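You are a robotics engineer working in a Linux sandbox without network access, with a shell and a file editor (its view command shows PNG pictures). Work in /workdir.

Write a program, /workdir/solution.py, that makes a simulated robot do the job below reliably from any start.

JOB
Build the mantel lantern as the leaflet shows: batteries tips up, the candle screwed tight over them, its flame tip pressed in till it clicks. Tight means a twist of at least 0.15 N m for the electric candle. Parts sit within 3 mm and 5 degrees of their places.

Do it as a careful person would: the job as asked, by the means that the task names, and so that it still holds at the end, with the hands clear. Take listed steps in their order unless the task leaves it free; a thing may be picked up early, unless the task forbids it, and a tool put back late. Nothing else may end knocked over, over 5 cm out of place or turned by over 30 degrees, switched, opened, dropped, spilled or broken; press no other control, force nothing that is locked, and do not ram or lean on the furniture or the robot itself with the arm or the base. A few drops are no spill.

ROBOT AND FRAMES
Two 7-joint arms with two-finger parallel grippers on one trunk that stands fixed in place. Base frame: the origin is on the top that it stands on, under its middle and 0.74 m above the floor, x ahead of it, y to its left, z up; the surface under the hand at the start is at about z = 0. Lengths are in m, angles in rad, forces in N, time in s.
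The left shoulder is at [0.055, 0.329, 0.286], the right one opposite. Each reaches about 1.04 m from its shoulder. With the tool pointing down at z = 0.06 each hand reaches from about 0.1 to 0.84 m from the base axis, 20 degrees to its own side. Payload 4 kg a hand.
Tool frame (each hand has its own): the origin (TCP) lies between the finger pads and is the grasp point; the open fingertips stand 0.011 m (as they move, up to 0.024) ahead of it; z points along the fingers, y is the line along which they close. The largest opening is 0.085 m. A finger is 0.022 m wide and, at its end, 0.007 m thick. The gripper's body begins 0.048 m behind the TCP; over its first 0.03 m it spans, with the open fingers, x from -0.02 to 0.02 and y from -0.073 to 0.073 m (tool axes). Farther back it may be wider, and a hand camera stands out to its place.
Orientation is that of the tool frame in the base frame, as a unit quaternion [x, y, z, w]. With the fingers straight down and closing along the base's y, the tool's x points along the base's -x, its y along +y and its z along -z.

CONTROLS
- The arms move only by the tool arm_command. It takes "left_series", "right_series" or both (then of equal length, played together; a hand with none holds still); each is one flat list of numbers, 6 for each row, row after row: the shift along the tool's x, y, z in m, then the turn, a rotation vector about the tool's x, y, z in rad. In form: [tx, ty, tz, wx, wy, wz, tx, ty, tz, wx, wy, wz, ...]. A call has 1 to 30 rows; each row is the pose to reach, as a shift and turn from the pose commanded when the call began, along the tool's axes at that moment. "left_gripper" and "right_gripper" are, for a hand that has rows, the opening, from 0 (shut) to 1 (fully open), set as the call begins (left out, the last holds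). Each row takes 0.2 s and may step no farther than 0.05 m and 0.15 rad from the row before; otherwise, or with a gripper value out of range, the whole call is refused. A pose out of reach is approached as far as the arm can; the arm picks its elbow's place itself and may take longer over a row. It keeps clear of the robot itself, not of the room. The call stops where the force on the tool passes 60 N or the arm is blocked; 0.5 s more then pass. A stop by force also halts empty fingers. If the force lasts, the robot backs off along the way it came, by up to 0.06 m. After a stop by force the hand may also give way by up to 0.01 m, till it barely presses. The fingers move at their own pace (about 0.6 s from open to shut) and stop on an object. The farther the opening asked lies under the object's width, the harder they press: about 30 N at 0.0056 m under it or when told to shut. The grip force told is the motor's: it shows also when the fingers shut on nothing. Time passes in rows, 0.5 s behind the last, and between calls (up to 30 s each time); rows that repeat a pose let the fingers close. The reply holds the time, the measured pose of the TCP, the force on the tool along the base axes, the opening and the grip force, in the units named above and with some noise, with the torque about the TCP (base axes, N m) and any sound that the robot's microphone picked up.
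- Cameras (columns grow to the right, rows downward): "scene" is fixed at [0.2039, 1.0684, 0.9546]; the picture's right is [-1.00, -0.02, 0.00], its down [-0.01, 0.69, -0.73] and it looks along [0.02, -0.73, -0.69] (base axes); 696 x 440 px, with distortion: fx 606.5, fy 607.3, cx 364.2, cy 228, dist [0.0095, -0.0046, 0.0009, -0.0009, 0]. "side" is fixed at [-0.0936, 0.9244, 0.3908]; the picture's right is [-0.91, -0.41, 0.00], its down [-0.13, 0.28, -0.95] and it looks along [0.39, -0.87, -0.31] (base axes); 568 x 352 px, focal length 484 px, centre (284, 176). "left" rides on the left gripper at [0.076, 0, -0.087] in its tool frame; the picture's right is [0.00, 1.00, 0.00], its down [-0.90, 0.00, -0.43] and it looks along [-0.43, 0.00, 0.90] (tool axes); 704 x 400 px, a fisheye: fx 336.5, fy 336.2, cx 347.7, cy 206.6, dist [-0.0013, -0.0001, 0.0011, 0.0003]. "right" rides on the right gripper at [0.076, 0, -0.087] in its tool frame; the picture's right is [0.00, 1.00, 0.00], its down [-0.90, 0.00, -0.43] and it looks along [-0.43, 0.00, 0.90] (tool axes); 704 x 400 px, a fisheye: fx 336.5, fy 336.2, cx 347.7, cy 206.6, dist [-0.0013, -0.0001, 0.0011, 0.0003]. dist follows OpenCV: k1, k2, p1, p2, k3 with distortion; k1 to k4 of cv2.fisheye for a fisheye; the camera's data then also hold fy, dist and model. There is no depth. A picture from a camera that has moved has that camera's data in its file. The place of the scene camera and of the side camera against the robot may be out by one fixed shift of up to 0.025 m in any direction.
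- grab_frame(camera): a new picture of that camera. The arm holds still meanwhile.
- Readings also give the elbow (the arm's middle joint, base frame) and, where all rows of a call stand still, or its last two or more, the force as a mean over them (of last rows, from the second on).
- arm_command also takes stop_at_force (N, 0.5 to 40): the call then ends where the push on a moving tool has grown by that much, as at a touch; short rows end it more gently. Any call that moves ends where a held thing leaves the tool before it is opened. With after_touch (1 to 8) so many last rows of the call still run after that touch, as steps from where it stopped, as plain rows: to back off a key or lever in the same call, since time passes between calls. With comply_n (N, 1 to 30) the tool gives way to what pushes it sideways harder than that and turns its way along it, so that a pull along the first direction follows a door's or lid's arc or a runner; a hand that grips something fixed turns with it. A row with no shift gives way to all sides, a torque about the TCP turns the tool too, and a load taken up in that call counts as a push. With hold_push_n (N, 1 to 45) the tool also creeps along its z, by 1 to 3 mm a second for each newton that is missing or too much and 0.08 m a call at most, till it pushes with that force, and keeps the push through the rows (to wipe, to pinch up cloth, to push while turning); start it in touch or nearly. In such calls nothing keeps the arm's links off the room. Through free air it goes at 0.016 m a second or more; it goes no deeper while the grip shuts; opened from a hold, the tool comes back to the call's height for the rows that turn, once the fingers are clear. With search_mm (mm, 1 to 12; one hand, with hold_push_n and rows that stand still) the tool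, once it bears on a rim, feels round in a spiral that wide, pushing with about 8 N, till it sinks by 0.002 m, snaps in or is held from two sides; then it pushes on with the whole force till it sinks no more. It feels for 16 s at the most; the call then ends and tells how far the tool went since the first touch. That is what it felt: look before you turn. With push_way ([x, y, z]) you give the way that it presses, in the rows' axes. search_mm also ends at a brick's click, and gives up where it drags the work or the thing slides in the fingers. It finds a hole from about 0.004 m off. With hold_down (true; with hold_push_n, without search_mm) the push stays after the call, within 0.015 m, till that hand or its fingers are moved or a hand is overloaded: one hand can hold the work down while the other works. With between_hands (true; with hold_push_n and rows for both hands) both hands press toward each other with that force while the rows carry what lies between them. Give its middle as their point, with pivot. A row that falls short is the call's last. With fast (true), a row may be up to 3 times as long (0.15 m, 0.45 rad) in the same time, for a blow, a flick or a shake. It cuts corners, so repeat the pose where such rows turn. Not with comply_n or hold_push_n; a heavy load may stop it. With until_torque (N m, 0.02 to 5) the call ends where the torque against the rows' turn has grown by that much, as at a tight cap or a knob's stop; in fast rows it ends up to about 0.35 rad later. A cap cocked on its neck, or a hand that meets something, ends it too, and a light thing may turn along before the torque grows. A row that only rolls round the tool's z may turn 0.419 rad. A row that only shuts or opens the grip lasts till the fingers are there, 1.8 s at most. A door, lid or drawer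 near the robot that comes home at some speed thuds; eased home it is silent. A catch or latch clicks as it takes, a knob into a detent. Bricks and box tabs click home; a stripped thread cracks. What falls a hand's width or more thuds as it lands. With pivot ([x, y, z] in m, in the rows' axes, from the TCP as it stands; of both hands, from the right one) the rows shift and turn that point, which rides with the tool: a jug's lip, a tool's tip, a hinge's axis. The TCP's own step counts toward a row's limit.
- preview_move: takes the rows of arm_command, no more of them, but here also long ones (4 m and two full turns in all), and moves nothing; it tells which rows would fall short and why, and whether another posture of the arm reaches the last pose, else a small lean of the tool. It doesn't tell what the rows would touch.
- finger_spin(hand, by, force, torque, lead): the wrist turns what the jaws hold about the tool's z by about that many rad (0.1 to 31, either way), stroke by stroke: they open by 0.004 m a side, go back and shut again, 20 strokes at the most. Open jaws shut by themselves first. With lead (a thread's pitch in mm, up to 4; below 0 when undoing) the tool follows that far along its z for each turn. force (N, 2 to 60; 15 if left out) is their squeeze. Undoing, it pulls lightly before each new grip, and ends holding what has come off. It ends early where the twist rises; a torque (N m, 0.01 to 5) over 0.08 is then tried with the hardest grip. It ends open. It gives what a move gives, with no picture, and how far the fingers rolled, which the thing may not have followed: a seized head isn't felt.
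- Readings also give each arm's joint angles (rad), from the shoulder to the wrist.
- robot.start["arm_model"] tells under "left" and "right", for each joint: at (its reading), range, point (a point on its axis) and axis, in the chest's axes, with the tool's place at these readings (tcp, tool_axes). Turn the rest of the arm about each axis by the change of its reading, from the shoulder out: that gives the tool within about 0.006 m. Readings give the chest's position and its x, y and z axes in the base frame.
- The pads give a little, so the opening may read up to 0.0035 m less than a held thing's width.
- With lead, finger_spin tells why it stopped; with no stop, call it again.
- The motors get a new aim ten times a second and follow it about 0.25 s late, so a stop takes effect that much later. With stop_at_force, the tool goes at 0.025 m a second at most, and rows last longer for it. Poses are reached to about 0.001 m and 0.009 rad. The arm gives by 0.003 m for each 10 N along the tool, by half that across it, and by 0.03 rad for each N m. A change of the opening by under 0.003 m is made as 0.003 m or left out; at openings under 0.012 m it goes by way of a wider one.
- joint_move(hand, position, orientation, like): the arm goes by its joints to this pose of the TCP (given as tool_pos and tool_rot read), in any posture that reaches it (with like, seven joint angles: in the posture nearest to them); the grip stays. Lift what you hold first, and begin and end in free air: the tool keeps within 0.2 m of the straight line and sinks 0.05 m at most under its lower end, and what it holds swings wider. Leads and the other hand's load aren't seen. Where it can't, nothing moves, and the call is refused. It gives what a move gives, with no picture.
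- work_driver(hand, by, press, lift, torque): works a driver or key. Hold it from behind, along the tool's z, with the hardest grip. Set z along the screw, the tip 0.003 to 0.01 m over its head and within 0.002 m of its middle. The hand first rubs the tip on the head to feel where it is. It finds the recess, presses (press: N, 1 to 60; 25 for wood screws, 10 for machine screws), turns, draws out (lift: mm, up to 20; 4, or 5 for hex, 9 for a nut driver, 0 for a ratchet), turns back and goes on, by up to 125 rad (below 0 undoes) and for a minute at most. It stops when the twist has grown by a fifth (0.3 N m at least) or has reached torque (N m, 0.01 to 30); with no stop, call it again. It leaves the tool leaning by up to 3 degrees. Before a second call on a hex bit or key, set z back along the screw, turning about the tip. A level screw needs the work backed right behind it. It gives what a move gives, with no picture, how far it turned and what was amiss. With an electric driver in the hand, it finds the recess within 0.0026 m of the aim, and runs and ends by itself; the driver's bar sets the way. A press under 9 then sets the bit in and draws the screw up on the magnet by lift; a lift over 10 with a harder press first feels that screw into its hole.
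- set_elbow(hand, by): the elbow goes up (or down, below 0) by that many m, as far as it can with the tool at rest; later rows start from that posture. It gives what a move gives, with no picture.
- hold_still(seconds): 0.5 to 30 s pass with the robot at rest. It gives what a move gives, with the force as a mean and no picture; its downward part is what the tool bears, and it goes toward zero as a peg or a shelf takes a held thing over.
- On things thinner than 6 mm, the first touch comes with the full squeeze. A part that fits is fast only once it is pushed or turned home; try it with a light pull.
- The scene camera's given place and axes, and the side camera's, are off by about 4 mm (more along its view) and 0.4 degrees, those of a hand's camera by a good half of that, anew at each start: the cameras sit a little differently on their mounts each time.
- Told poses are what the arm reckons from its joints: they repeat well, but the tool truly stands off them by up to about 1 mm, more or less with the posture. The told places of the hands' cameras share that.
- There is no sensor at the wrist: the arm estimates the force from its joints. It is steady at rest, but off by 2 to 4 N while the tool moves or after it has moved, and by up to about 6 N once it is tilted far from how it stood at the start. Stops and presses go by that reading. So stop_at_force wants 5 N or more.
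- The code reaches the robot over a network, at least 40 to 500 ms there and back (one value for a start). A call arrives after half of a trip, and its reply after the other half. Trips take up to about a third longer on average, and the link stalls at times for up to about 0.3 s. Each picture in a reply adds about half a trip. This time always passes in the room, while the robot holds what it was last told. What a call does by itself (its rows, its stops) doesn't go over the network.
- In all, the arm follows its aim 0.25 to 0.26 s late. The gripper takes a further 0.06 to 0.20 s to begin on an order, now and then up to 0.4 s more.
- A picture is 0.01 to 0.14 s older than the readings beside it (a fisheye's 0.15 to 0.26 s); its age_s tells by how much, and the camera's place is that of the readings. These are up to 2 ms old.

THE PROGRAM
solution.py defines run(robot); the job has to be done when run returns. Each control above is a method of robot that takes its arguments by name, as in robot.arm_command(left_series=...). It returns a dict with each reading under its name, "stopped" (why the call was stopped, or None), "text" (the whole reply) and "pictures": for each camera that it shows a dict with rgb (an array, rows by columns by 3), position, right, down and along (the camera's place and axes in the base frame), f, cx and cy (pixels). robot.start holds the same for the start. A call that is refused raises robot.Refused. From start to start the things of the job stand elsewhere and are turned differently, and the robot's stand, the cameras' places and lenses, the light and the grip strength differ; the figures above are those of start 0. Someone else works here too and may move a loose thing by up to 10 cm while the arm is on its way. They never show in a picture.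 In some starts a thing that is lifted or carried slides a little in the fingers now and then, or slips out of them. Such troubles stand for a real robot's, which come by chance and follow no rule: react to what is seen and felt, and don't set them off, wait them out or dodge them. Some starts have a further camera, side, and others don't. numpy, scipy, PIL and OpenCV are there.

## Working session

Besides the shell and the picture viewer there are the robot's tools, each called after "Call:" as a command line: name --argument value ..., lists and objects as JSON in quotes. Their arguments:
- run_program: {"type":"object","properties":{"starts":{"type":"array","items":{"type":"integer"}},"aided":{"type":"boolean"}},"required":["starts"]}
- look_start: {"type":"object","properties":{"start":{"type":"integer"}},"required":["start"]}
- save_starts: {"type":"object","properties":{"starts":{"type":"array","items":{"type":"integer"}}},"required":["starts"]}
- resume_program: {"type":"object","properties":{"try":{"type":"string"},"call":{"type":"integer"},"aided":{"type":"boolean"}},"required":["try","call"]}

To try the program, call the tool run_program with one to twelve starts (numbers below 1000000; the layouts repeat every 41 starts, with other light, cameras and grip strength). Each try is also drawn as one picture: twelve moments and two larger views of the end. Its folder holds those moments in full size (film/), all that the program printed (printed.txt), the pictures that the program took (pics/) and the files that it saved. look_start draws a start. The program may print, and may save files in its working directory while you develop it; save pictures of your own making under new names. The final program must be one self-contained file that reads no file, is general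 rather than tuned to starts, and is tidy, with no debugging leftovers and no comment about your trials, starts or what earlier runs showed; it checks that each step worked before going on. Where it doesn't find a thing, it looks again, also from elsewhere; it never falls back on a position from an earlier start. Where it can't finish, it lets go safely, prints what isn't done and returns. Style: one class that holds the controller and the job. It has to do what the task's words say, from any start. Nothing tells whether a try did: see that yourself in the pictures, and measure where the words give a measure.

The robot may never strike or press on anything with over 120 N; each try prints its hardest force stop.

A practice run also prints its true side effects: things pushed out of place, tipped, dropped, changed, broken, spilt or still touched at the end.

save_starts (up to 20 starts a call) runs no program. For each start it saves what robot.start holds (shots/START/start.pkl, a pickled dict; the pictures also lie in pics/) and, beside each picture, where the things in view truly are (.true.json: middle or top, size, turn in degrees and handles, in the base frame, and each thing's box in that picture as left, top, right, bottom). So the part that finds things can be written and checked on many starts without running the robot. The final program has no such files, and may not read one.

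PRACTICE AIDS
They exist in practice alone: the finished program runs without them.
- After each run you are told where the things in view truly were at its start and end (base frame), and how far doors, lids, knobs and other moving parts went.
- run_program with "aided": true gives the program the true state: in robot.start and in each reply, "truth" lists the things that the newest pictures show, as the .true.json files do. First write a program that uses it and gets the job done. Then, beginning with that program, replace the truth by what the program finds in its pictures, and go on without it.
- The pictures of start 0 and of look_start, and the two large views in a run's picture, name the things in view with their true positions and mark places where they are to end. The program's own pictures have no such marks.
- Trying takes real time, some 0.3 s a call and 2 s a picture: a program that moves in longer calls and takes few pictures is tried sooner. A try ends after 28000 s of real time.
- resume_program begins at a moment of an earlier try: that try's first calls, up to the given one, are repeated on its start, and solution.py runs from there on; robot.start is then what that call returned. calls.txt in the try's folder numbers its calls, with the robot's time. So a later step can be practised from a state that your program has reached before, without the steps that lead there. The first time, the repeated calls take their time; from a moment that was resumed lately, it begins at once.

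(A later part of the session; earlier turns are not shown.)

```bash
cd /workdir && cat src/20_pictures.py src/30_fitting.py
```

```text
    # ------------------------------------------------------------------ pictures

    def look(self, hand):
        """A new view through a hand's camera."""
        self.move(hand, rest=1)
        view = self.read_picture(hand, self.send("grab_frame", camera=hand)["pictures"][hand])
        if "leaflet" in self.room:
            self.cover_leaflet(view)
        self.notice_gone(view)
        self.dump(view)
        return view

    def read_picture(self, hand, picture):
        axes = Rotation.from_matrix(np.column_stack([picture["right"], picture["down"], picture["along"]])).as_matrix()
        rgb = picture["rgb"].astype(np.float32)
        view = {"hand": hand, "eye": np.array(picture["position"], float), "axes": axes, "tool": self.pose(hand),
                "focal": np.array([picture["f"], picture["fy"]]), "centre": np.array([picture["cx"], picture["cy"]]),
                "bend": np.r_[picture["dist"][::-1], 1], "image": cv2.GaussianBlur(rgb, (0, 0), 0.7)}
        if hand not in self.rays:
            flat = (np.dstack(np.indices(rgb.shape[:2])[::-1]) - view["centre"]) / view["focal"]
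            angle = bent = np.linalg.norm(flat, axis=2, keepdims=True)
            for _ in range(5):
                angle = bent / np.polyval(view["bend"], angle ** 2)
            self.rays[hand] = np.dstack([unit(flat) * np.sin(angle), np.cos(angle)]).astype(np.float32)
        logs = np.log(cv2.GaussianBlur(rgb, (0, 0), 0.8) + 4)
        tones = np.dstack([logs.mean(2), logs[..., 0] - logs[..., 1], logs[..., 2] - logs[..., 1]])
        view["clear"] = view["plain"] = self.clear_of_robot(view)
        wood = view["clear"] & (tones[..., 1] > 0.1) & (tones[..., 2] < -0.22) & (tones[..., 0] > 3.9)
        if wood.mean() > 0.08 or hand not in self.wood:
            self.wood[hand] = np.median(tones[wood], axis=0) if wood.any() else np.array([4.8, 0.23, -0.34])
        view["light"] = tones[..., 0] - self.wood[hand][0]
        view["colours"] = self.colours(*(tones - self.wood[hand]).transpose(2, 0, 1))
        return view

    @staticmethod
    def colours(light, red, blue):
        """How well each pixel fits each colour, from its log ratios to the wood."""
        brown = ramp(np.abs(blue), 0.16, 0.1) * ramp(red, -0.12, -0.07)
        bleached = ramp(blue, 0.1, 0.16) * ramp(red, -0.06, -0.12) * ramp(blue, 0.48, 0.38)
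        layers = {FREE: brown * ramp(light, -1.1, -0.8), WOOD: brown * ramp(light, -0.4, -0.2),
                  DARK: brown * ramp(light, -0.12, -0.35), HOLE: ramp(light, -0.5, -1.0),
                  PALE: bleached * ramp(blue, 0.12, 0.22) * ramp(light, -0.5, -0.25),
                  CREAM: bleached * ramp(blue, 0.3, 0.23) * ramp(light, -0.1, 0.25),
                  BLUE: ramp(blue, 0.25, 0.45) * ramp(light, 0, -0.3),
                  ORANGE: ramp(blue, -0.15, -0.35) * ramp(red, 0.03, 0.09),
                  BRASS: ramp(blue, -0.13, -0.28) * ramp(red, 0.12, 0.06),
                  DULL: ramp(blue, 0.06, 0.14) * ramp(red, -0.04, -0.1) * ramp(light, -0.9, -0.6)}
        return np.dstack([layers[k] for k in sorted(layers)]).astype(np.float16)

    def camera(self, view, mount=None):
        mount = self.mount[view["hand"]] if mount is None else mount
        return view["eye"] + view["axes"] @ mount[:3], view["axes"] @ turned(mount[3:])

    def project(self, view, points, mount=None):
        eye, axes = self.camera(view, mount)
        local = (points - eye) @ axes
        out = np.hypot(local[..., :1], local[..., 1:2]) + 1e-12
        angle = np.arctan2(out, local[..., 2:])
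        return view["centre"] + view["focal"] * local[..., :2] * (angle * np.polyval(view["bend"], angle ** 2) / out)

    def pixels(self, view, points, mask="clear"):
        """Row and column of each point in a view, and whether the view shows that pixel."""
        spots = np.rint(self.project(view, points)).astype(int)
        inside = np.clip(spots, 3, np.array(view["clear"].shape[::-1]) - 4)
        index = inside[..., 1], inside[..., 0]
        return index, (spots == inside).all(-1) & view[mask][index]

    def covered(self, view, centres, radii):
        """The pixels that these balls cover."""
        eye, axes = self.camera(view)
        local = (centres - eye) @ axes
        distance = np.linalg.norm(local, axis=1)
        cover = np.zeros(view["image"].shape[:2], bool)
        for way, far, radius in zip(unit(local).astype(np.float32), distance, radii):
            if far > 1.05 * radius and way[2] > -0.2:
                cover |= self.rays[view["hand"]] @ way > math.sqrt(1 - (radius / far) ** 2)
        return cover

    def clear_of_robot(self, view):
        """The pixels within the lens's circle that show no part of the robot."""
        hand, other = view["hand"], other_than(view["hand"])
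        place, axes = view["tool"]
        opening = self.opening(hand)
        tip, half = self.finger_reach(opening), opening / 2
        centres, radii = (list(a) for a in self.body_balls(other, self.joints(other)[None], self.opening(other)))
        centres = list(centres[0])
        for base, axis, radius, low, high in self.robot_cylinders():
            line = base + np.arange(low + 0.01, high, 0.5 * radius + 0.007)[:, None] * axis
            centres, radii = centres + list(line), radii + [radius] * len(line)
        hidden = self.covered(view, np.array(centres), radii).astype(np.uint8)
        pad = 0.012, [(half - 0.001, tip + 0.001), (half + 0.009, tip + 0.001), (half + 0.016, tip - 0.04), (half, tip - 0.04)]
        links = 0.014, [(half - 0.001, tip - 0.039), (half + 0.028, tip - 0.042), (0.068, -0.066), (0, -0.066), (0, -0.048)]
        for (width, corners), sign in itertools.product((pad, links), (-1, 1)):
            points = np.array([(x, sign * y, z) for x in (-width, width) for y, z in corners])
            points = (points + np.linspace(0, 1, 4)[:, None, None] * (np.roll(points, 1, 0) - points)).reshape(-1, 3)
            outline = self.project(view, place + points @ axes.T)
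            cv2.fillConvexPoly(hidden, cv2.convexHull(np.rint(outline).astype(np.int32)), 1)
        return (hidden == 0) & (self.rays[hand][..., 2] > 0.5)

    def cover_leaflet(self, view):
        """Takes the leaflet's drawings out of the pixels whose colours count."""
        eye, axes = self.camera(view)
        normals, offsets = self.room["leaflet"]
        slope = self.rays[view["hand"]] @ (normals @ axes).T.astype(np.float32)
        with np.errstate(divide="ignore", invalid="ignore"):
            far = (offsets - normals @ eye).astype(np.float32) / slope
        view["plain"] = view["clear"] & (np.where(slope < 0, far, 0).max(2) > np.where(slope > 0, far, 9).min(2))

    # ------------------------------------------------------------------ finding things

    def evidence(self, views, points, unseen=0.12):
        """The colours that the views agree on at these points; a point in no view has a little of each."""
        total, weight = np.zeros(points.shape[:-1] + (DULL + 1,), np.float32), np.zeros(points.shape[:-1])
        free = np.zeros(points.shape[:-1])
        for view in views:
            index, shown = self.pixels(view, points, "plain")
            colours = view["colours"][index].astype(np.float32)
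            share = shown / ((points - view["eye"]) ** 2).sum(-1)
            total += colours * share[..., None]
            weight += share
            free = np.maximum(free, colours[..., FREE] * shown)
        mean = total / (weight[..., None] + 1e-9)
        mean[..., FREE] = free
        mean[weight == 0] = unseen
        return mean

    def match(self, views, pattern, angles, centre, span, step):
        """Scores a pattern of coloured points over a grid on the table; gives places, best scores and best angles."""
        rim = int(max(np.hypot(*points[:, :2].T).max() for _, points in pattern) / step) + 2
        size = 2 * int(span / step) + 1
        line = (np.arange(size + 2 * rim) - rim - size // 2) * step
        grid = np.dstack(np.meshgrid(centre[0] + line, centre[1] + line, indexing="ij"))
        layers = {}
        for height in {round(z, 3) for _, points in pattern for z in points[:, 2]}:
            colours = self.evidence(views, np.dstack([grid, np.full(grid.shape[:2], height)]))
            layers.update({(height, colour): colours[..., colour].copy() for colour, _ in pattern})
        best, best_angle = np.zeros((size, size)), np.zeros((size, size))
        for angle in angles:
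            score = 1.0
            for colour, points in pattern:
                cells = np.rint(points @ turned(angle * UP)[:2].T / step).astype(int) + rim
                score = score * (0.01 + sum(layers[round(z, 3), colour][i:i + size, j:j + size]
                                            for (i, j), z in zip(cells, points[:, 2])) / len(points))
            best_angle[score > best] = angle
            best = np.maximum(best, score)
        return grid[rim:-rim, rim:-rim], best ** (1 / len(pattern)), best_angle

    @staticmethod
    def pattern_of(kind, base, axis):
        """A part's coloured points; of a part that lies, only two of each ring, on its upper side."""
        first, second = across(axis)
        angles = np.arange(8) * math.pi / 4 if abs(axis[2]) > 0.7 else np.array([-0.7, 0.7 - math.pi])
        ring = np.outer(np.cos(angles), first) + np.outer(np.sin(angles), second)
        return [(colour, np.vstack([base + height * axis + radius * ring[:len(ring) if radius else 1]
                                    for radius, height in rings])) for colour, rings in LOOKS[kind]]

    def likeness(self, views, name, pose):
        """From 0 to 1, how well the views' colours agree with a part at this pose."""
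        shares = [0.01 + self.evidence(views, points, 0.5)[:, colour].mean()
                  for colour, points in self.pattern_of(kind_of(name), *pose)]
        return np.prod(shares) ** (1 / len(shares))

    def candidates(self, views, kind, centre, span, step):
        """The likeliest poses of a kind of part on the table, as (score, base, axis), the best first."""
        length, radius, found = LENGTH[kind], SECTION[kind][0][:, 0].max(), []
        upright, lying = (np.zeros(3), UP), (np.array([-length / 2, 0, radius]), level(0.0))
        rests = {"battery": [(1, *upright), (0.85, *lying), (0.8, length * UP, -UP)], "candle": [(1, *lying), (0.8, *upright)],
                 "flame": [(1, *lying)], "chimney": [(1, *upright), (0.8, *lying)]}.get(kind, [(1, *upright)])
        for odds, base, axis in rests:
            angles = [0.0] if axis[2] else np.radians(np.arange(0, 360, 10))
            places, scores, angles = self.match(views, self.pattern_of(kind, base, axis), angles, centre, span, step)
            scores = odds * cv2.GaussianBlur(scores, (0, 0), 0.7) * self.on_table(places, 0.8 * radius)
            for _ in range(3):
                top = np.unravel_index(scores.argmax(), scores.shape)
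                turn = turned(angles[top] * UP)
                found.append((scores[top], np.r_[places[top], 0] + turn @ base, turn @ axis))
                scores[np.linalg.norm(places - places[top], axis=2) < 0.4 * length] = 0
        return sorted(found, key=lambda item: -item[0])

    def on_table(self, places, margin):
        points = np.dstack([places, np.full(places.shape[:2], 0.03)])
        return np.all([(points @ normals.T - offsets).max(-1) > margin - 0.012
                       for name, (normals, offsets) in self.room.items() if name != "block"], axis=0)

    def box(self, place, angle, faces):
        """A convex solid from its faces (normal, offset) in its own frame."""
        normals = np.array([normal for normal, _ in faces], float) @ turned(angle * UP).T
        return normals, np.array([offset for _, offset in faces]) + normals[:, :2] @ place

    def best_match(self, views, pattern, centre, span, step):
        """A pattern's place and angle, first roughly and then finely."""
        angles = np.radians(np.arange(0, 360, 6))
        for _ in range(2):
            places, scores, best = self.match(views, pattern, angles, centre, span, step)
            top = np.unravel_index(scores.argmax(), scores.shape)
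            centre, angles, span, step = places[top], best[top] + np.radians(np.arange(-6, 6.1, 1.5)), 2 * step, step / 2
        return scores[top], centre, best[top]

    def find_leaflet(self, views):
        """Enters the leaflet as an obstacle and gives the way from its face to its back."""
        def face(xs, zs, ahead):
            return np.array([(x, -0.0965 + 0.51 * z - ahead, z) for x in xs for z in zs])

        width, heights = np.linspace(-0.195, 0.195, 7), (0.015, 0.07, 0.14, 0.22)
        pattern = [(PALE, face(width, heights[:1], 0)), (PALE, face(width, heights[1:], 0)), (FREE, face(width, [0], 0.012)),
                   (FREE, face(width, [0], 0.14))]
        for end in (-1, 1):
            pattern += [(FREE, face([end * 0.225], heights[:3], 0)), (PALE, face([end * 0.2], heights[:3], 0))]
        score, place, angle = self.best_match(views, pattern, (0.45, 0), 0.5, 0.01)
        if score < 0.4:
            return None
        self.room["leaflet"] = self.box(place, angle, [((1, 0, 0), 0.218), ((-1, 0, 0), 0.218), ((0, 0, 1), 0.272),
                                                       ((0, 1, 0), 0.1), ((0, -0.891, 0.454), 0.093), ((0, 0, -1), 0)])
        return level(angle + math.pi / 2)

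    def find_boards(self, views, back):
        """Enters the boards round the table as obstacles; behind the leaflet stands the room's wall."""
        line = np.arange(-1.5, 1.5, 0.01)
        grid = np.dstack(np.meshgrid(line, line, indexing="ij"))
        free, board = (self.evidence(views, np.dstack([grid, np.full(grid.shape[:2], z)]))[..., colour]
                       for z, colour in ((0, FREE), (0.06, DULL)))
        free, board = (ramp(layer, 0.3, 0.8) for layer in (free, board))
        lengths = []
        for degrees in range(360):
            spin = cv2.getRotationMatrix2D((150, 150), -degrees, 1)
            near, far = (cv2.warpAffine(layer, spin, layer.shape) for layer in (free, board))
            edge = (near[154:-4] + near[155:-3]) / 2 * (1 - near[157:-1]) * (far[157:-1] + far[158:]) / 2
            lengths.append(0.01 * edge.sum(1))
        lengths = np.array(lengths)
        first = lengths.max(1).reshape(4, 90).sum(0).argmax()
        for degrees in range(first, 360, 90):
            way, offset = level(math.radians(degrees)), 0.06 + 0.01 * lengths[degrees].argmax()
            if back is not None and way @ back > 0.7 and lengths[degrees].max() > 0.1:
                self.room["wall"] = self.convex([-way], [-offset - 0.02])
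            if lengths[degrees].max() > 0.15:
                self.room[f"board {degrees // 90}"] = self.convex([-way, UP], [-offset, 0.17])

    def find_block(self, views, centre, span):
        """Enters the parts block, known by its three holes, as an obstacle."""
        holes = [np.array([[x, 0, 0.018]]) for x in (-0.045, 0, 0.05)]
        ring = 0.016 * level(np.arange(6) * math.pi / 3)
        pattern = [(HOLE, hole) for hole in holes[:2]] + [(DARK, holes[2])] + [(WOOD, hole + ring) for hole in holes]
        score, place, angle = self.best_match(views, pattern, centre, span, 0.004)
        self.note("block", score, place, angle)
        if score > 0.4:
            self.enter_block(place, angle)

    def enter_block(self, place, angle):
        self.block = np.r_[place, 0], angle
        self.room["block"] = self.box(place, angle, [((1, 0, 0), 0.076), ((-1, 0, 0), 0.076), ((0, 1, 0), 0.026),
                                                     ((0, -1, 0), 0.026), ((0, 0, 1), 0.019)])

    # ------------------------------------------------------------------ fitting parts to edges

    def things(self):
        """Every part's pose, the held ones too."""
        poses = dict(self.parts)
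        for hand, load in self.held.items():
            if load:
                place, axes = self.pose(hand)
                poses[load[0]] = place + axes @ load[1], axes @ load[2]
        return poses

    def contour(self, view, name, base, axis):
        """Points and tangents of the edges that a part shows in a view."""
        corners, edges = SECTION[kind_of(name)]
        eye, spokes = self.camera(view)[0], np.array(across(axis))
        ring = level(np.arange(40) * math.pi / 20)[:, :2] @ spokes
        points = [base + radius * ring + height * axis for radius, height in corners[list(edges)]]
        tangents = [np.cross(axis, ring)] * len(edges)
        out, over = spokes @ (eye - base), axis @ (eye - base)
        for (r0, z0), (r1, z1) in zip(corners, corners[1:]):
            grazing = (r0 + (over - z0) * (r1 - r0) / (z1 - z0)) / np.linalg.norm(out) if z1 - z0 > 0.002 else 1
            for sign in (-1, 1) if abs(grazing) < 0.98 else ():
                spoke = level(math.atan2(out[1], out[0]) + sign * math.acos(grazing))[:2] @ spokes
                ends = base + r0 * spoke + z0 * axis, base + r1 * spoke + z1 * axis
                points.append(np.linspace(*ends, 5 + int(350 * (z1 - z0)))[1:-1])
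                tangents.append(np.tile(unit(ends[1] - ends[0]), (len(points[-1]), 1)))
        points, tangents = np.vstack(points), np.vstack(tangents)
        shown = self.unhidden(view, name, base, axis, points)
        return points[shown], tangents[shown]

    def unhidden(self, view, name, base, axis, points):
        """Which of a part's points neither it, another part nor the robot hides."""
        steps = np.r_[np.geomspace(0.001, 0.02, 14), np.arange(0.024, 0.16, 0.004)]
        rays = points[:, None] + unit(self.camera(view)[0] - points)[:, None] * steps[:, None]
        height = (rays - base) @ axis
        radius = np.linalg.norm(rays - base - height[..., None] * axis, axis=2) + 0.0002
        corners, inside = SECTION[kind_of(name)][0], np.zeros(height.shape, bool)
        for (r0, z0), (r1, z1) in zip(corners, np.roll(corners, -1, 0)):
            if z0 != z1:
                inside ^= ((z0 > height) != (z1 > height)) & (radius < r0 + (height - z0) * (r1 - r0) / (z1 - z0))
        for other, pose in self.things().items():
            if other != name and (kind_of(other) != "foot" or name != "chimney"):
                for solid in SOLID[kind_of(other)]:
                    inside[:, 5:] |= self.cylinder_distance(rays[:, 5:], *pose, *solid) < 0.0005
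        return ~inside.any(1) & self.pixels(view, points)[1]

    def normals(self, view, points, tangents, mount=None):
        """Where edge points lie in a picture, and the ways square to the edge there."""
        spots = self.project(view, points, mount)
        return spots, unit(self.project(view, points + 1e-4 * tangents, mount) - spots)[..., ::-1] * [1, -1]

    @staticmethod
    def sample(image, spots):
        return cv2.remap(image, spots.astype(np.float32), None, cv2.INTER_CUBIC, borderMode=cv2.BORDER_REPLICATE)

    def strength(self, view, points, tangents, width=1.0):
        """From 0 to 1, how strong an edge the picture has at each of these points (rows of them)."""
        spots, normals = self.normals(view, points, tangents)
        ahead, behind = (np.sqrt(255 * np.abs(self.sample(view["image"], spots + k * normals))) for k in (width, -width))
        step = np.linalg.norm(ahead - behind, axis=-1)
        return step / (step + 14 * width ** 0.5)

    def nearest_edges(self, view, spots, normals, reach):
        """How far along each normal the strongest edge within reach lies, and its weight."""
        steps = np.arange(-reach - 1, reach + 1.01, 0.5)
        line = spots[:, None] + normals[:, None] * steps[:, None]
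        colours = sum(self.sample(view["image"], line + k * (normals[:, ::-1] * [1, -1])[:, None]) for k in (-1, 0, 1)) / 3
        colours *= 8 / np.sqrt(np.abs(colours).mean((1, 2), keepdims=True) + 4)
        slope = np.linalg.norm(colours[:, 2:] - colours[:, :-2], axis=-1)
        top = slope[:, 1:-1].argmax(1) + 1
        before, peak, after = (slope[np.arange(len(slope)), top + k] for k in (-1, 0, 1))
        weight = ramp(peak, 2, 25) * (peak >= np.maximum(before, after))
        return steps[top + 1] + 0.25 * (before - after) / np.minimum(before - 2 * peak + after, -1e-6) * (weight > 0), weight

    @staticmethod
    def displaced(name, pose, twist):
        """A part's pose after a shift and a turn about its middle."""
        half = LENGTH[kind_of(name)] / 2
        axis = turned(twist[3:]) @ pose[1]
        return pose[0] + half * (pose[1] - axis) + twist[:3], axis

    def scan(self, name, pose, views, modes, tries=700):
        """The amounts of the modes (rows of shift and turn) that lay a part's contour best on edges, roughly."""
        best, middle = np.zeros(len(modes)), middle_of(name, pose)
        for spread, width in ((1.0, 2.5), (0.5, 2.0), (0.2, 1.5)):
            amounts = best + spread * self.random.normal(size=(tries, len(modes))) * self.random.random((tries, 1)) ** 0.3 * 1.4
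            amounts[0] = best
            twists, now = amounts @ modes, best @ modes
            turns = (Rotation.from_rotvec(twists[:, 3:]) * Rotation.from_rotvec(-now[3:])).as_matrix().transpose(0, 2, 1)
            strengths = [np.zeros((tries, 1))]
            for view in views:
                points, tangents = self.contour(view, name, *self.displaced(name, pose, now))
                if len(points):
                    moved = (points - middle - now[:3]) @ turns + (middle + twists[:, :3])[:, None]
                    strengths.append(self.strength(view, moved, tangents @ turns, width) * self.pixels(view, moved)[1])
            best = amounts[(np.hstack(strengths).mean(1) - 0.004 * (amounts ** 2).sum(1)).argmax()]
        return best

    def fit(self, items, views, scan=(), calibrate=False):
        """Fits parts (name, pose, modes) to the views' edges, and if asked their camera's mount too.

        Each view may be off by a shift of its own.  Gives each part's pose and the strength of its edges."""
        hand, ends = views[0]["hand"], np.cumsum([0] + [len(modes) for _, _, modes in items] + [6] + [3] * len(views))
        shares = [slice(*pair) for pair in zip(ends, ends[1:])]
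        of_parts, of_mount, of_views = shares[:len(items)], shares[len(items)], shares[len(items) + 1:]
        mount, mount_spread = self.mount[hand].copy(), calibrate * np.array([0.003] * 3 + [0.005] * 3)
        view_spread = [0.0001 if calibrate else 0.001 if view["hand"] in self.calibrated else 0.003 for view in views]
        view_spread = np.array(view_spread) * (len(views) > 1)
        amounts = np.zeros(ends[-1])
        for (name, pose, modes), own in zip(items, of_parts):
            if name in scan:
                amounts[own] = self.scan(name, pose, views, modes)
        for reach in (6, 4, 3, 2, 1.5, 1.5, 1)[0 if calibrate else 2:]:
            rows, misses, weights = [np.zeros((0, len(amounts)))], [[]], [[]]
            strengths = [[np.zeros(1)] for _ in items]
            for (i, (name, pose, modes)), (k, view) in itertools.product(enumerate(items), enumerate(views)):
                base, axis = self.displaced(name, pose, amounts[of_parts[i]] @ modes)
                points, tangents = self.contour(view, name, base + view_spread[k] * amounts[of_views[k]], axis)
                if len(points) < 8:
                    continue
                spots, normals = self.normals(view, points, tangents)
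                gain = 1e4 * np.stack([((self.project(view, points + 1e-4 * way) - spots) * normals).sum(1)
                                       for way in np.eye(3)], 1)
                eye, axes = self.camera(view)
                row = np.zeros((len(points), len(amounts)))
                row[:, of_parts[i]] = np.hstack([gain, np.cross(points - middle_of(name, (base, axis)), gain)]) @ modes.T
                row[:, of_mount] = -np.hstack([gain @ axes, np.cross(points - eye, gain) @ axes]) * mount_spread
                row[:, of_views[k]] = gain * view_spread[k]
                miss, weight = self.nearest_edges(view, spots, normals, reach)
                rows, misses, weights = rows + [row], misses + [miss], weights + [weight]
                strengths[i].append(self.strength(view, points[None], tangents[None])[0])
            rows, misses, weights = np.vstack(rows), np.concatenate(misses), np.concatenate(weights)
            change = np.zeros(len(amounts))
            for _ in range(6):
                weighted = rows.T * (2 * weights / (1 + ((misses - rows @ change) / max(0.4, reach / 3)) ** 2))
                change = np.linalg.solve(weighted @ rows + np.eye(len(amounts)), weighted @ misses - amounts)
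            amounts += change
            self.mount[hand] = mount + mount_spread * amounts[of_mount]
        return [(self.displaced(name, pose, amounts[own] @ modes), np.concatenate(strength).mean())
                for (name, pose, modes), own, strength in zip(items, of_parts, strengths)]

    def resting(self, name, pose, shift):
        """What to fit for a part that stands or lies: it keeps about the height that the table or the lantern gives it."""
        kind, (base, axis) = kind_of(name), pose
        lying = abs(axis[2]) < 0.7
        height = SECTION[kind][0][:, 0].max() if lying else LENGTH[kind] * (axis[2] < 0)
        modes = np.diag([shift, shift, 0.0004 if kind == "foot" else 0.0001, 0, 0, 0.15])[[0, 1, 2, 5][:3 + lying]]
        return name, (pose if base[2] > height + 0.01 else (np.r_[base[:2], height], axis)), modes

    def best_views(self, views, name, pose):
        """Of each hand, the two nearest views that show most of a part."""
        points = pose[0] + np.linspace(0, LENGTH[kind_of(name)], 5)[:, None] * pose[1]
        rated = sorted((np.linalg.norm(view["eye"] - points[2]) + 2 * (1 - self.pixels(view, points)[1].mean()), k)
                       for k, view in enumerate(views))
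        ranked = [views[k] for rating, k in rated if rating < 1.7]
        return [view for k, view in enumerate(ranked) if sum(nearer["hand"] == view["hand"] for nearer in ranked[:k]) < 2]

    def candle_reversed(self, views, base, axis):
        """Whether the views show the candle's open end where its top, with the dark socket, is thought to be."""
        ring, vote = level(np.arange(12) * math.pi / 6)[:, :2] @ np.array(across(axis)), 0.0
        for view, (end, sign) in itertools.product(views, ((base, -1), (base + LENGTH["candle"] * axis, 1))):
            way = self.camera(view)[0] - end
            facing = sign * unit(way) @ axis
            if facing > 0.25 and self.pixels(view, end + 0.012 * ring)[1].all():
                inner, outer = (self.sample(view["light"], self.project(view, end + radius * ring)[None])[0]
                                for radius in (0.0025, 0.0115))
                vote += sign * np.clip(np.percentile(outer, 20) - inner.min() - 0.1, -0.2, 0.2) * facing / (way @ way)
        return vote < 0

    def refit(self, name, pose, views, shift):
        """A resting part's pose fitted near an assumed one, and how sure that is; None if it is not there."""
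        chosen = self.best_views(views, name, pose)
        if not chosen:
            return None
        pose, strength = self.fit([self.resting(name, pose, shift)], chosen, [name])[0]
        if name == "candle" and self.candle_reversed(views, *pose):
            turned_round = pose[0] + LENGTH[name] * pose[1], -pose[1]
            pose, strength = self.fit([self.resting(name, turned_round, 0.002)], chosen)[0]
        likeness = max(self.likeness(shown, name, pose) for shown in (views, chosen[:1]))
        self.note("refit", name, pose, strength, likeness)
        end_on = abs(unit(chosen[0]["eye"] - pose[0]) @ pose[1]) > 0.93      # its side and colours are then hidden
        there = strength > 0.35 and likeness > 0.5 or strength > 0.5 and likeness > (0.15 if end_on else 0.35)
        return (pose, strength * likeness) if there else None

    def locate(self, name, views, centre, span, step):
        """The pose of a part within a square of the table, or None."""
        kind, results = kind_of(name), []
        half = LENGTH[kind] / 2
        others = [middle_of(other, pose) for other, pose in self.parts.items()
                  if other != name and other not in self.missing and (kind != "foot" or other not in self.seated)]
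        found = [(score, base, axis) for score, base, axis in self.candidates(views, kind, centre, span, step)
                 if all(np.linalg.norm((base + half * axis - middle)[:2]) > 0.013 for middle in others)]
        for score, base, axis in found[:4]:
            nearest = self.best_views(views, name, (base, axis))[:1]
            if score > max(0.4, 0.8 * found[0][0]) and nearest:
                if step > 0.002 and not axis[2] and kind in ("flame", "battery"):
                    finer = self.candidates(nearest, kind, base + half * axis, 0.012, 0.0015)
                    _, base, axis = next(item for item in finer if not item[2][2])
                fitted = self.refit(name, (base, axis), views, max(step, 0.003))
                if fitted:
                    results.append((score * fitted[1], fitted[0]))
        return max(results, key=lambda item: item[0])[1] if results else None
```

```bash
cd /workdir && cat src/40_planning.py src/50_looking.py
```

```text
    # ------------------------------------------------------------------ planning

    def routes(self, hand, places, axes, opening, load=None, ignore=(), loaded=1):
        """Rates rows of tool poses that are to be passed in straight moves; gives costs and postures.

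        The load counts at the first few poses only, since it is meant to touch things at the later ones."""
        number, first = self.postures_for(hand, places[:, 0], axes[:, 0], 4)
        chain, cost = [first], 0.03 * np.abs(first - self.joints(hand)).sum(1)
        least, strain = np.ones(len(first)), np.zeros(len(first))
        for k in range(places.shape[1]):
            if not len(number):
                break
            good = np.ones(len(number), bool)
            if k:
                postures, good = self.inverse(hand, places[number, k], axes[number, k], chain[-1], 10, False)
                good &= np.abs(postures - chain[-1])[:, :6].max(1) < 1.0
                chain.append(postures)
            least = np.minimum(least, self.clearance(hand, chain[-1], opening, load if k < loaded else None, ignore, True))
            strain = np.maximum(strain, self.strain(hand, chain[-1]))
            good &= least > 0.0015
            number, cost, least, strain = number[good], cost[good], least[good], strain[good]
            chain = [postures[good] for postures in chain]
        costs, postures = np.full(len(places), np.inf), np.zeros((len(places), places.shape[1], 7))
        cost = cost + strain + 3 * ramp(least, 0.02, 0) ** 3 + 0.3 * ramp(least, 0.05, 0)
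        for k in np.argsort(-cost):
            costs[number[k]], postures[number[k]] = cost[k], [link[k] for link in chain]
        return costs, postures

    def grips_of(self, name, axis, endwise=False):
        """The grips to try on a resting part, each with a cost: its base and axis in the tool frame."""
        (width, height, past, best), lying = GRIP[kind_of(name)], abs(axis[2]) < 0.7
        if lying:
            leans = (35, 45, 55, 65, 75, 85, 105, 120, 135) if width > 0.03 else (74, 80, 86, 94, 103, 110)
        else:
            leans = (-15, 0, 15, 30, 45, 60, 75)[:6 if name == "roof" else 7] if axis[2] > 0 else (105, 112)
        for lean in np.radians(leans):
            depth = min(past, (width / 2 - 0.0012 - 0.011 * abs(math.cos(lean))) / math.sin(lean)) if lying else past
            own_axis = np.array([math.sin(lean), 0, -math.cos(lean)])
            yield 1.5 * abs(lean - best), (name, (self.finger_reach(width) - depth) * UP - height * own_axis, own_axis)
        length = LENGTH[kind_of(name)]
        for sign, aside in itertools.product((-1, 1), (-0.005, 0, 0.005)) if endwise and lying and width < 0.03 else ():
            own_base = np.array([aside, -sign * length / 2, self.finger_reach(length) - past])
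            yield 2 + 100 * abs(aside), (name, own_base, np.array([0.0, sign, 0]))

    @staticmethod
    def tool_poses(load, base, axis, side):
        """Tool places and axes that put a held part at a pose, with the hand to the given side of it."""
        def frame(along, aside):
            aside = unit(aside - (aside * along).sum(-1, keepdims=True) * along)
            return np.stack(np.broadcast_arrays(aside, np.cross(along, aside), along), -1)

        _, own_base, own_axis = load
        own_side = UP if abs(own_axis[1]) > 0.7 else np.cross(own_axis, [0, 1.0, 0])
        axes = frame(axis, side) @ frame(own_axis, own_side).T
        return base - axes @ own_base, axes

    @staticmethod
    def sides_of(name, axis):
        """The ways round a resting part from which it can be taken."""
        if abs(axis[2]) > 0.7:
            return level(np.radians(np.arange(0, 360, 12)))
        rolls = np.radians([0, -9, 9, -18, 18, -26, 26] if GRIP[kind_of(name)][0] > 0.03 else [0])
        return np.outer(np.sin(rolls), across(axis)[0]) - np.outer(np.cos(rolls), UP)

    def lift_from(self, name, base, axes):
        """The first move with a part that has been taken: off the lantern it has to go straight up."""
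        if np.ndim(base) == 1 and np.linalg.norm((base - self.parts["foot"][0])[:2]) < 0.03:
            return (SEAT[kind_of(name)][0] - base[2]) * UP
        return 0.02 * (UP - axes[..., 2])

    def pick_options(self, hand, load, base, axis, sides):
        """Ways to take a resting part, or to put it down, with this grip: costs and postures."""
        place, axes = self.tool_poses(load, base, axis, sides)
        places = np.stack([place - 0.06 * axes[:, :, 2], place - 0.03 * axes[:, :, 2], place,
                           place + self.lift_from(load[0], base, axes)], 1)
        return self.routes(hand, places, np.repeat(axes[:, None], 4, 1), width_of(load) + PLAY, ignore=[load[0]])

    def seat_of(self, name):
        """Where a part's lower end belongs."""
        place = self.parts[BELOW[kind_of(name)]][0] * [1, 1, 0] + SEAT[kind_of(name)][2] * UP
        if kind_of(name) == "battery":
            place += BORE_OFFSET * level(self.bore_angle + math.pi * (name == "battery 2"))
        return place

    def seat_options(self, hand, load, short=0.0):
        """Ways to bring a held part to its seat, or that much short of it: costs, postures and sides."""
        name = load[0]
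        over, _, seat = SEAT[kind_of(name)]
        sides = level(np.radians(np.arange(0, 360, 8)))
        place, axes = self.tool_poses(load, self.seat_of(name) + short * UP, UP, sides)
        hover = place + (over - seat - short) * UP
        places = np.stack([hover + 0.02 * UP, hover, place, place + 0.05 * unit(UP - 2 * axes[:, :, 2])], 1)
        opening = GRIP[kind_of(name)][0] + 0.005
        costs, postures = self.routes(hand, places, np.repeat(axes[:, None], 4, 1), opening, load, [name])
        return costs, postures, sides

    def best_seating(self, hand, load):
        """The best way to seat a held part: cost, postures, side, and how far short of the seat it is let go."""
        for short in {"battery": (0.0, 0.006, 0.02), "flame": (0.004, 0.006)}.get(kind_of(load[0]), (0.0,)):
            costs, postures, sides = self.seat_options(hand, load, short)
            if np.isfinite(costs).any():
                break
        best = costs.argmin()
        return costs[best] + 100 * short, postures[best], sides[best], short

    def plan_pick(self, name, rate_goal, endwise=False):
        """The best way to take a part for a goal: the hand, the grip, the side and the postures; or None."""
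        (base, axis), plans = self.parts[name], []
        sides = self.sides_of(name, axis)
        for hand, (cost, load) in itertools.product(HANDS, self.grips_of(name, axis, endwise)):
            costs, postures = self.pick_options(hand, load, base, axis, sides)
            costs += (abs(axis[2]) < 0.7) * 4 * (1 + sides[:, 2]) + self.random.random(len(costs)) * self.restless
            best = costs.argmin()
            if np.isfinite(costs[best]):
                plans.append((cost + costs[best] + rate_goal(hand, load)[0], hand, load, sides[best], postures[best]))
        plan = min(plans, key=lambda item: item[0], default=[np.inf])
        self.note("plan", name, plan[0], *([plan[1], plan[2][2], plan[3]] if len(plan) > 1 else []))
        return plan[1:] if np.isfinite(plan[0]) else None

    def free_spots(self, name, lying):
        """Poses on the bare table for a part, rated by how well it can be seated from there: costs, bases, axes, sides."""
        places = np.array([(x, y, 0.01) for x in np.arange(0.15, 0.66, 0.04) for y in np.arange(-0.4, 0.41, 0.04)])
        room = self.gaps(places, 0, [name])
        costs = 3 * ramp(room, 0.13, 0.05) + np.linalg.norm(places - self.parts["foot"][0], axis=1)
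        chosen = np.argsort(costs)[:40].repeat(8)
        ways, places = np.tile(level(np.arange(8) * math.pi / 4), (40, 1)), places[chosen] * [1, 1, 0]
        if lying:
            kind = kind_of(name)
            bases, axes, sides = places + SECTION[kind][0][:, 0].max() * UP - LENGTH[kind] / 2 * ways, ways, 0 * ways - UP
        else:
            bases, axes, sides = places, 0 * ways + UP, ways
        onward = np.full(len(chosen), 10.0)
        for hand in HANDS if lying else ():
            seatings = [(cost + self.best_seating(hand, load)[0], load) for cost, load in self.grips_of(name, axes[0])]
            cost, load = min(seatings, key=lambda item: item[0])
            onward = np.minimum(onward, cost + self.pick_options(hand, load, bases, axes, sides)[0])
        best = np.argsort(costs[chosen] + onward)[:120]
        return (costs[chosen] + onward)[best], bases[best], axes[best], sides[best]

    def best_spot(self, hand, load, spots):
        """The best way to put a held part down on one of the spots: cost, postures, base, axis and side."""
        costs, postures = self.pick_options(hand, load, *spots[1:])
        best = (costs + spots[0]).argmin()
        return (costs + spots[0])[best], postures[best], *(values[best] for values in spots[1:])

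    def gap_between(self, hand, postures, others):
        """How far each of the other arm's postures keeps from this arm on its way through its own."""
        centres, radii = self.body_balls(hand, self.sampled([self.joints(hand), *postures], 0.3), FULL_OPEN)
        own, sizes = self.body_balls(other_than(hand), others, self.opening(other_than(hand)))
        return np.min([self.ball_gaps(own, sizes, row, radii).min(1) for row in centres], axis=0)

    def make_room(self, hand, postures):
        """Parks the other arm clear of these postures of this one, unless it already is."""
        other = other_than(hand)
        now = self.joints(other)
        parks = np.array([now] + [[turn, lift, 0, bend, 0, min(math.pi - lift - bend, 1.7), np.clip(now[6], -2, 2)]
                                  for turn in np.arange(-1.5, 1.6, 0.25) for lift in (-0.4, -0.1, 0.2) for bend in (1.3, 1.6, 1.9)])
        height = self.forward(self.arms[other], parks)[0][:, 2]
        cost = (4 * ramp(self.gap_between(hand, postures, parks), 0.13, -0.1) + ramp(height, 0.3, 0.1)
                + 0.08 * np.abs(parks - now).sum(1))
        cost[1:] += 0.15 + np.where(self.clearance(other, parks[1:], self.opening(other)) > 0.025, 0, np.inf)
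        for k in np.argsort(cost)[:8]:
            if k == 0 or self.travel(other, parks[k]):
                break

    def watch_poses(self, focus):
        """Tool places and axes from which a hand's camera has a point in the upper middle or at a side of its picture."""
        angle, rise, far = (a.ravel() for a in np.meshgrid(np.radians(np.arange(0, 360, 15)), (0.4, 0.62, 0.85), (0.23, 0.3, 0.4)))
        toward = -np.cos(rise)[:, None] * level(angle) - np.sin(rise)[:, None] * UP
        down = unit(toward * toward[:, 2:] - UP)
        axes = []
        for ray in unit([(-0.25, 0, 1), (-0.2, 0.75, 1), (-0.2, -0.75, 1)]):
            own = unit(UP - ray * ray[2]) * (1 if ray[1] else -1)
            axes.append(np.stack([toward, down, np.cross(toward, down)], -1) @ np.array([ray, own, np.cross(ray, own)]))
        axes = np.concatenate(axes)
        return np.tile(focus - far[:, None] * toward, (3, 1)) - axes @ CAMERA_AT, axes

    def hindrance(self, places, axes, targets, hand, posture):
        """How badly a camera at each tool pose sees the points: cut off, hidden, or in front of the leaflet."""
        eyes = places + axes @ CAMERA_AT
        rays = targets - eyes[:, None]
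        local = unit(rays) @ axes @ CAMERA_AXES
        right, down = (unit(local[..., :2]) * np.arccos(local[..., 2:])).transpose(2, 0, 1)
        cut = (down < -0.52) | (np.hypot(right, down) > 0.97) | (down > 0.05 + 0.5 * ramp(np.abs(right), 0.15, 0.9))
        before, behind = (eyes[:, None, None] + rays[:, :, None] * np.linspace(*span, 12)[:, None] for span in ((0, 0.85), (1, 2.5)))
        centres, radii = self.body_balls(hand, posture[None], self.opening(hand))
        free = np.minimum(self.gaps(before, 0, ["foot", *self.seated]), self.ball_gaps(before, 0, centres[0], radii)).min(2)
        normals, offsets = self.room.get("leaflet", (UP[None], -1))
        return (cut + ramp(free, 0.02, -0.005) + 0.15 * ((behind @ normals.T - offsets).max(-1) < 0).any(2)).mean(1)

    def post_watcher(self, hand, postures, height):
        """Places the other hand so that it sees the lantern, up to a height, from the side of this hand's work."""
        other, foot = other_than(hand), self.parts["foot"][0] * [1, 1, 0]
        if self.opening(other) > 0.03:
            self.move(other, opening=0)
        places, axes = self.watch_poses(foot + 0.5 * height * UP)
        costs, posts = self.routes(other, places[:, None], axes[:, None], 0)
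        places, axes, costs, posts = (a[np.isfinite(costs)] for a in (places, axes, costs, posts[:, 0]))
        way, gap = places + axes @ CAMERA_AT - foot, self.gap_between(hand, postures, posts)
        closing = self.forward(self.arms[hand], postures[1:2])[1][0, :, 1]
        hindrance = self.hindrance(places, axes, foot + np.linspace(0, height, 5)[:, None] * UP, hand, postures[1])
        costs += (8 * hindrance + 2.5 * (1 - (unit(way * [1, 1, 0]) @ closing) ** 2) + 4 * np.linalg.norm(way, axis=1)
                  + unit(way)[:, 2] + 4 * ramp(gap, 0.12, 0) ** 2 + 20 * (gap < 0.04) + self.random.random(len(costs)) * self.restless)
        for k in np.argsort(costs)[:10]:
            if self.travel(other, posts[k]):
                return self.note("watcher", other, way[k], costs[k], gap[k], unit(way[k] * [1, 1, 0]) @ closing, hindrance[k])
        raise Setback(f"the {other} hand cannot get a view of the lantern")

    def go_along(self, hand, postures, watched=0.0):
        """Takes the arm to the first of a route's postures; the other one makes room, or watches up to a height."""
        if watched:
            self.post_watcher(hand, postures, watched)
        else:
            self.make_room(hand, postures)
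        if not self.travel(hand, postures[0]):
            raise Setback(f"there is no clear path for the {hand} arm")

    def go_to_best(self, hand, places, axes, extra=0.0, ignore=(), watched=0.0):
        """Takes the empty hand to the start of the best of these routes; gives that route's places and axes."""
        costs, postures = self.routes(hand, places, axes, self.opening(hand), ignore=ignore)
        costs = costs + extra + self.random.random(len(costs)) * self.restless
        if not np.isfinite(costs).any():
            raise Setback(f"the {hand} hand cannot get where it is needed")
        self.go_along(hand, postures[costs.argmin()], watched)
        return places[costs.argmin()], axes[costs.argmin()]

    def go_with_either(self, places, axes, opening, extra=0.0, ignore=(), watched=0.0):
        """The same with the hand that suits better, opened so far; gives that hand too."""
        hand = min(HANDS, key=lambda hand: (self.routes(hand, places, axes, opening, ignore=ignore)[0] + extra).min()
                   + self.random.random() * self.restless)
        self.move(hand, opening=opening)
        return hand, *self.go_to_best(hand, places, axes, extra, ignore, watched)

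    # ------------------------------------------------------------------ looking round

    def look_round(self, hand, place):
        """Three views from above a place, each to another side."""
        outward = math.atan2(*(place - self.arms[hand]["point"][1])[1::-1])
        sides = level(outward + np.array([[-2.1, 0, 2.1], [2.1, 0, -2.1]]))
        places, axes = self.go_to_best(hand, np.tile(place, (2, 3, 1)), hand_axes(UP, sides, np.zeros((2, 3))))
        views = []
        for turn in axes:
            self.move(hand, place, turn, opening=0)
            views.append(self.look(hand))
        return views

    def survey(self):
        """The first look at the whole table: the room, then the parts."""
        views = [self.read_picture(hand, self.state["pictures"][hand]) for hand in HANDS if hand in self.state["pictures"]]
        stations = {hand: np.array([0.4, 0.2 * sign, 0.37]) for hand, sign in zip(HANDS, (1, -1))}
        for hand in HANDS:
            self.move(hand, np.r_[self.pose(hand)[0][:2], 0.37])
        for hand in sorted(HANDS, key=lambda hand: np.linalg.norm(self.pose(hand)[0] - stations[other_than(hand)])):
            views += self.look_round(hand, stations[hand])
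        self.room = {}
        back = self.find_leaflet(views)
        for view in views * ("leaflet" in self.room):
            self.cover_leaflet(view)
        self.find_boards(views, back)
        self.missing = dict.fromkeys(["foot"] + STEPS)
        self.find_all(views)

    def find_all(self, views):
        """Enters the block and the loose parts that these views of the table show."""
        self.find_block(views, TABLE_MIDDLE, TABLE_SPAN)
        held = [load[0] for load in self.held.values() if load]
        for name in ["foot"] + STEPS[::-1]:
            if name in self.missing and name not in held:
                self.enter(name, self.locate(name, views, TABLE_MIDDLE, TABLE_SPAN, 0.004))

    def notice_gone(self, view):
        """A loose part is missing if a view shows the bare table right through its place."""
        for name, (base, axis) in list(self.parts.items()):
            points = base + np.array([[0.3], [0.6], [0.9]]) * LENGTH[kind_of(name)] * axis
            index, shown = self.pixels(view, points, "plain")
            near = np.linalg.norm(view["eye"] - base) < 0.3 + 6 * GRIP.get(kind_of(name), [0.04])[0]
            if name not in self.seated and near and shown.all() and view["colours"][index][:, WOOD].min() > 0.7:
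                around = [self.pixels(view, points + 0.006 * way)[0] for way in (*view["axes"].T[:2], *-view["axes"].T[:2])]
                if min(view["colours"][index][:, FREE].min() for index in around) > 0.7:
                    self.note("gone", name)
                    self.missing[name] = base

    def enter(self, name, pose):
        """Notes a part's pose, or that it is missing; what is built in goes with the foot."""
        if pose is None:
            self.missing.setdefault(name, self.parts.get(name, [None])[0])
            return
        if name == "foot":
            shift = (pose[0] - self.parts.get(name, pose)[0]) * [1, 1, 0]
            for other in self.seated:
                self.parts[other] = self.parts[other][0] + shift, self.parts[other][1]
            if np.linalg.norm(shift) > 0.005:
                self.bore_angle = None
        self.missing.pop(name, None)
        self.parts[name] = pose

    def search(self, name):
        """Looks for a part from more and more places till it is found."""
        stations = [(0.4, 0.2), (0.4, -0.2), (0.6, 0.1), (0.6, -0.15), (0.28, 0.05), (0.3, -0.05), (0.42, 0.4), (0.42, -0.4)]
        if self.missing[name] is not None:
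            stations.insert(0, np.clip(self.missing[name][:2], (0.3, -0.35), (0.6, 0.35)))
        views = []
        for x, y in stations:
            hand = HANDS[int(y < 0)]
            try:
                place = np.array([x, y, 0.35]) + self.random.normal(0, 0.01, 3)
                views = views[-6:] + self.look_round(other_than(hand) if self.held[hand] else hand, place)
            except Setback:
                continue
            self.find_all(views)
            if name not in self.missing:
                return
        raise Setback(f"the {name} is nowhere to be seen")

    def confirm(self, name, views):
        """A part's exact pose in close views; a part that has gone from its place is a setback."""
        before = self.parts[name]
        fitted = self.refit(name, before, views, 0.004)
        middle = middle_of(name, before)
        pose = fitted[0] if fitted else self.locate(name, views, middle, 0.13, 0.002)
        self.enter(name, pose)
        if pose is None or np.linalg.norm(middle_of(name, pose) - middle) > 0.012 or pose[1] @ before[1] < 0.96:
            raise Setback(f"the {name} is not where it was")
        return pose

    def find_bores(self, views):
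        """The angle from the holder's middle to the first battery's bore, by the dark discs of the empty ones."""
        angles, spokes = np.radians(np.arange(-5, 365, 0.5)), level(np.arange(24) * math.pi / 12)
        base, score = self.parts["foot"][0] + BORE_TOP * UP, np.zeros(len(angles))
        for view, sign in itertools.product(views, (-1,) if "battery 1" in self.seated else (-1, 1)):
            middles = base + sign * BORE_OFFSET * level(angles)[:, None]
            inner, outer = (self.sample(view["light"], self.project(view, middles + (BORE_RADIUS + k) * spokes))
                            for k in (-0.001, 0.001))
            score += np.clip(outer - inner, -0.2, 0.8).sum(1)
        return angles[np.convolve(score, np.hanning(9), "same").argmax()]

    def calibrate(self, hand):
        """Finds how the hand's camera sits, from views of the foot with the hand rolled to several sides."""
        leans, angles = (a.ravel() for a in np.meshgrid([0, 0.35, 0.7], np.radians(np.arange(0, 360, 20))))
        stops = ((0.24, 0), (0.11, 0), (0.11, 1), (0.11, 2), (0.24, 2))
        first = hand_axes(UP, level(angles), leans)
        places = np.stack([self.parts["foot"][0] + 0.02 * UP - far * first[:, :, 2] for far, _ in stops], 1)
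        axes = np.stack([first @ turned(roll * math.pi / 2 * UP) for _, roll in stops], 1)
        self.move(hand, opening=0.06)
        views = []
        for place, turn in zip(*self.go_to_best(hand, places, axes, 2 * leans)):
            self.reach(hand, place, turn, within=0.01)
            views.append(self.look(hand))
            if len(views) == 1:
                self.confirm("foot", views)
        pose = self.fit([self.resting("foot", self.parts["foot"], 0.005)], views, ["foot"], calibrate=True)[0][0]
        strengths = [self.strength(view, *(a[None] for a in self.contour(view, "foot", *pose))).mean() for view in views]
        self.note("calibrated", hand, self.mount[hand], pose, np.array(strengths))
        if min(strengths) < 0.45:
            self.mount[hand] = np.zeros(6)
            raise Setback("the views of the foot do not agree")
        self.calibrated.add(hand)
        self.enter("foot", pose)
        self.bore_angle = self.find_bores(views)
        self.note("bores", math.degrees(self.bore_angle))
        if "battery 1" in self.seated:
            self.parts["battery 1"] = self.seat_of("battery 1"), UP

    def in_fingers(self, hand, shift, turn):
        """What to fit for a held part: it may have slid along the pads and turned between them."""
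        name, (place, axes) = self.held[hand][0], self.pose(hand)
        pose = self.things()[name]
        lever, tipping = middle_of(name, pose) - place - 0.015 * axes[:, 2], np.cross(axes[:, 1], pose[1])
        return name, pose, np.array([np.r_[shift * axes[:, 0], 0, 0, 0], np.r_[shift * axes[:, 2], 0, 0, 0],
                                     turn * np.r_[np.cross(axes[:, 1], lever), axes[:, 1]], np.r_[0.0005 * axes[:, 1], 0, 0, 0],
                                     0.012 * np.r_[np.cross(tipping, lever), tipping]])

    def look_twice(self, hand):
        """The lantern through the other hand's camera and this one's; it has to stand where it did."""
        views = [self.look(other_than(hand)), self.look(hand)]
        self.confirm("foot", views)
        return views

    def measure(self, hand):
        """Fits the held part and what it goes onto in the same two views; gives the place of its seat."""
        name, views = self.held[hand][0], self.look_twice(hand)
        below = BELOW[kind_of(name)]
        target, before = self.resting(below, self.parts[below], 0.0015), self.things()[name]
        firm = self.fit([target, self.in_fingers(hand, 0.001, 0.02)], views)
        slid = self.fit([target, self.in_fingers(hand, 0.005, 0.1)], views, [name])
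        (under, _), ((base, axis), strength) = slid if slid[1][1] > firm[1][1] + 0.02 else firm
        self.note("measure", name, (base - before[0]) @ self.pose(hand)[1], axis - before[1], firm[1][1], slid[1][1], under[0], firm[0][1])
        place, axes = self.pose(hand)
        self.held[hand] = name, (base - place) @ axes, axis @ axes
        self.enter(below, under)
        if np.linalg.norm(base - before[0]) > 0.008 or axis @ before[1] < 0.99:
            raise Setback(f"the {name} slid in the fingers")
        return self.seat_of(name)

    def inspect(self, hand, name):
        """Measures a part that should stand upright in its seat; gives its height."""
        views = self.look_twice(hand)
        foot, modes = self.resting("foot", self.parts["foot"], 0.0015), np.diag([0.001, 0.001, 0.002, 0.02, 0.02, 0])[:5]
        near = self.fit([foot, (name, self.parts[name], modes)], views)
        far = self.fit([foot, (name, self.parts[name], 3 * modes)], views, [name])
        (under, _), ((base, axis), strength) = far if far[1][1] > near[1][1] + 0.02 else near
        self.enter("foot", under)
        base = base - under[0][2] * UP
        self.note("inspect", name, base - self.seat_of(name), axis, near[1][1], far[1][1])
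        self.enter(name, (base, axis) if strength > 0.35 else None)
        if name in self.missing or np.linalg.norm((base - self.seat_of(name))[:2]) > 0.004 or axis[2] < 0.995:
            self.seated = [other for other in self.seated if other != name]
            raise Setback(f"the {name} does not stand in its seat")
        return base[2]
```

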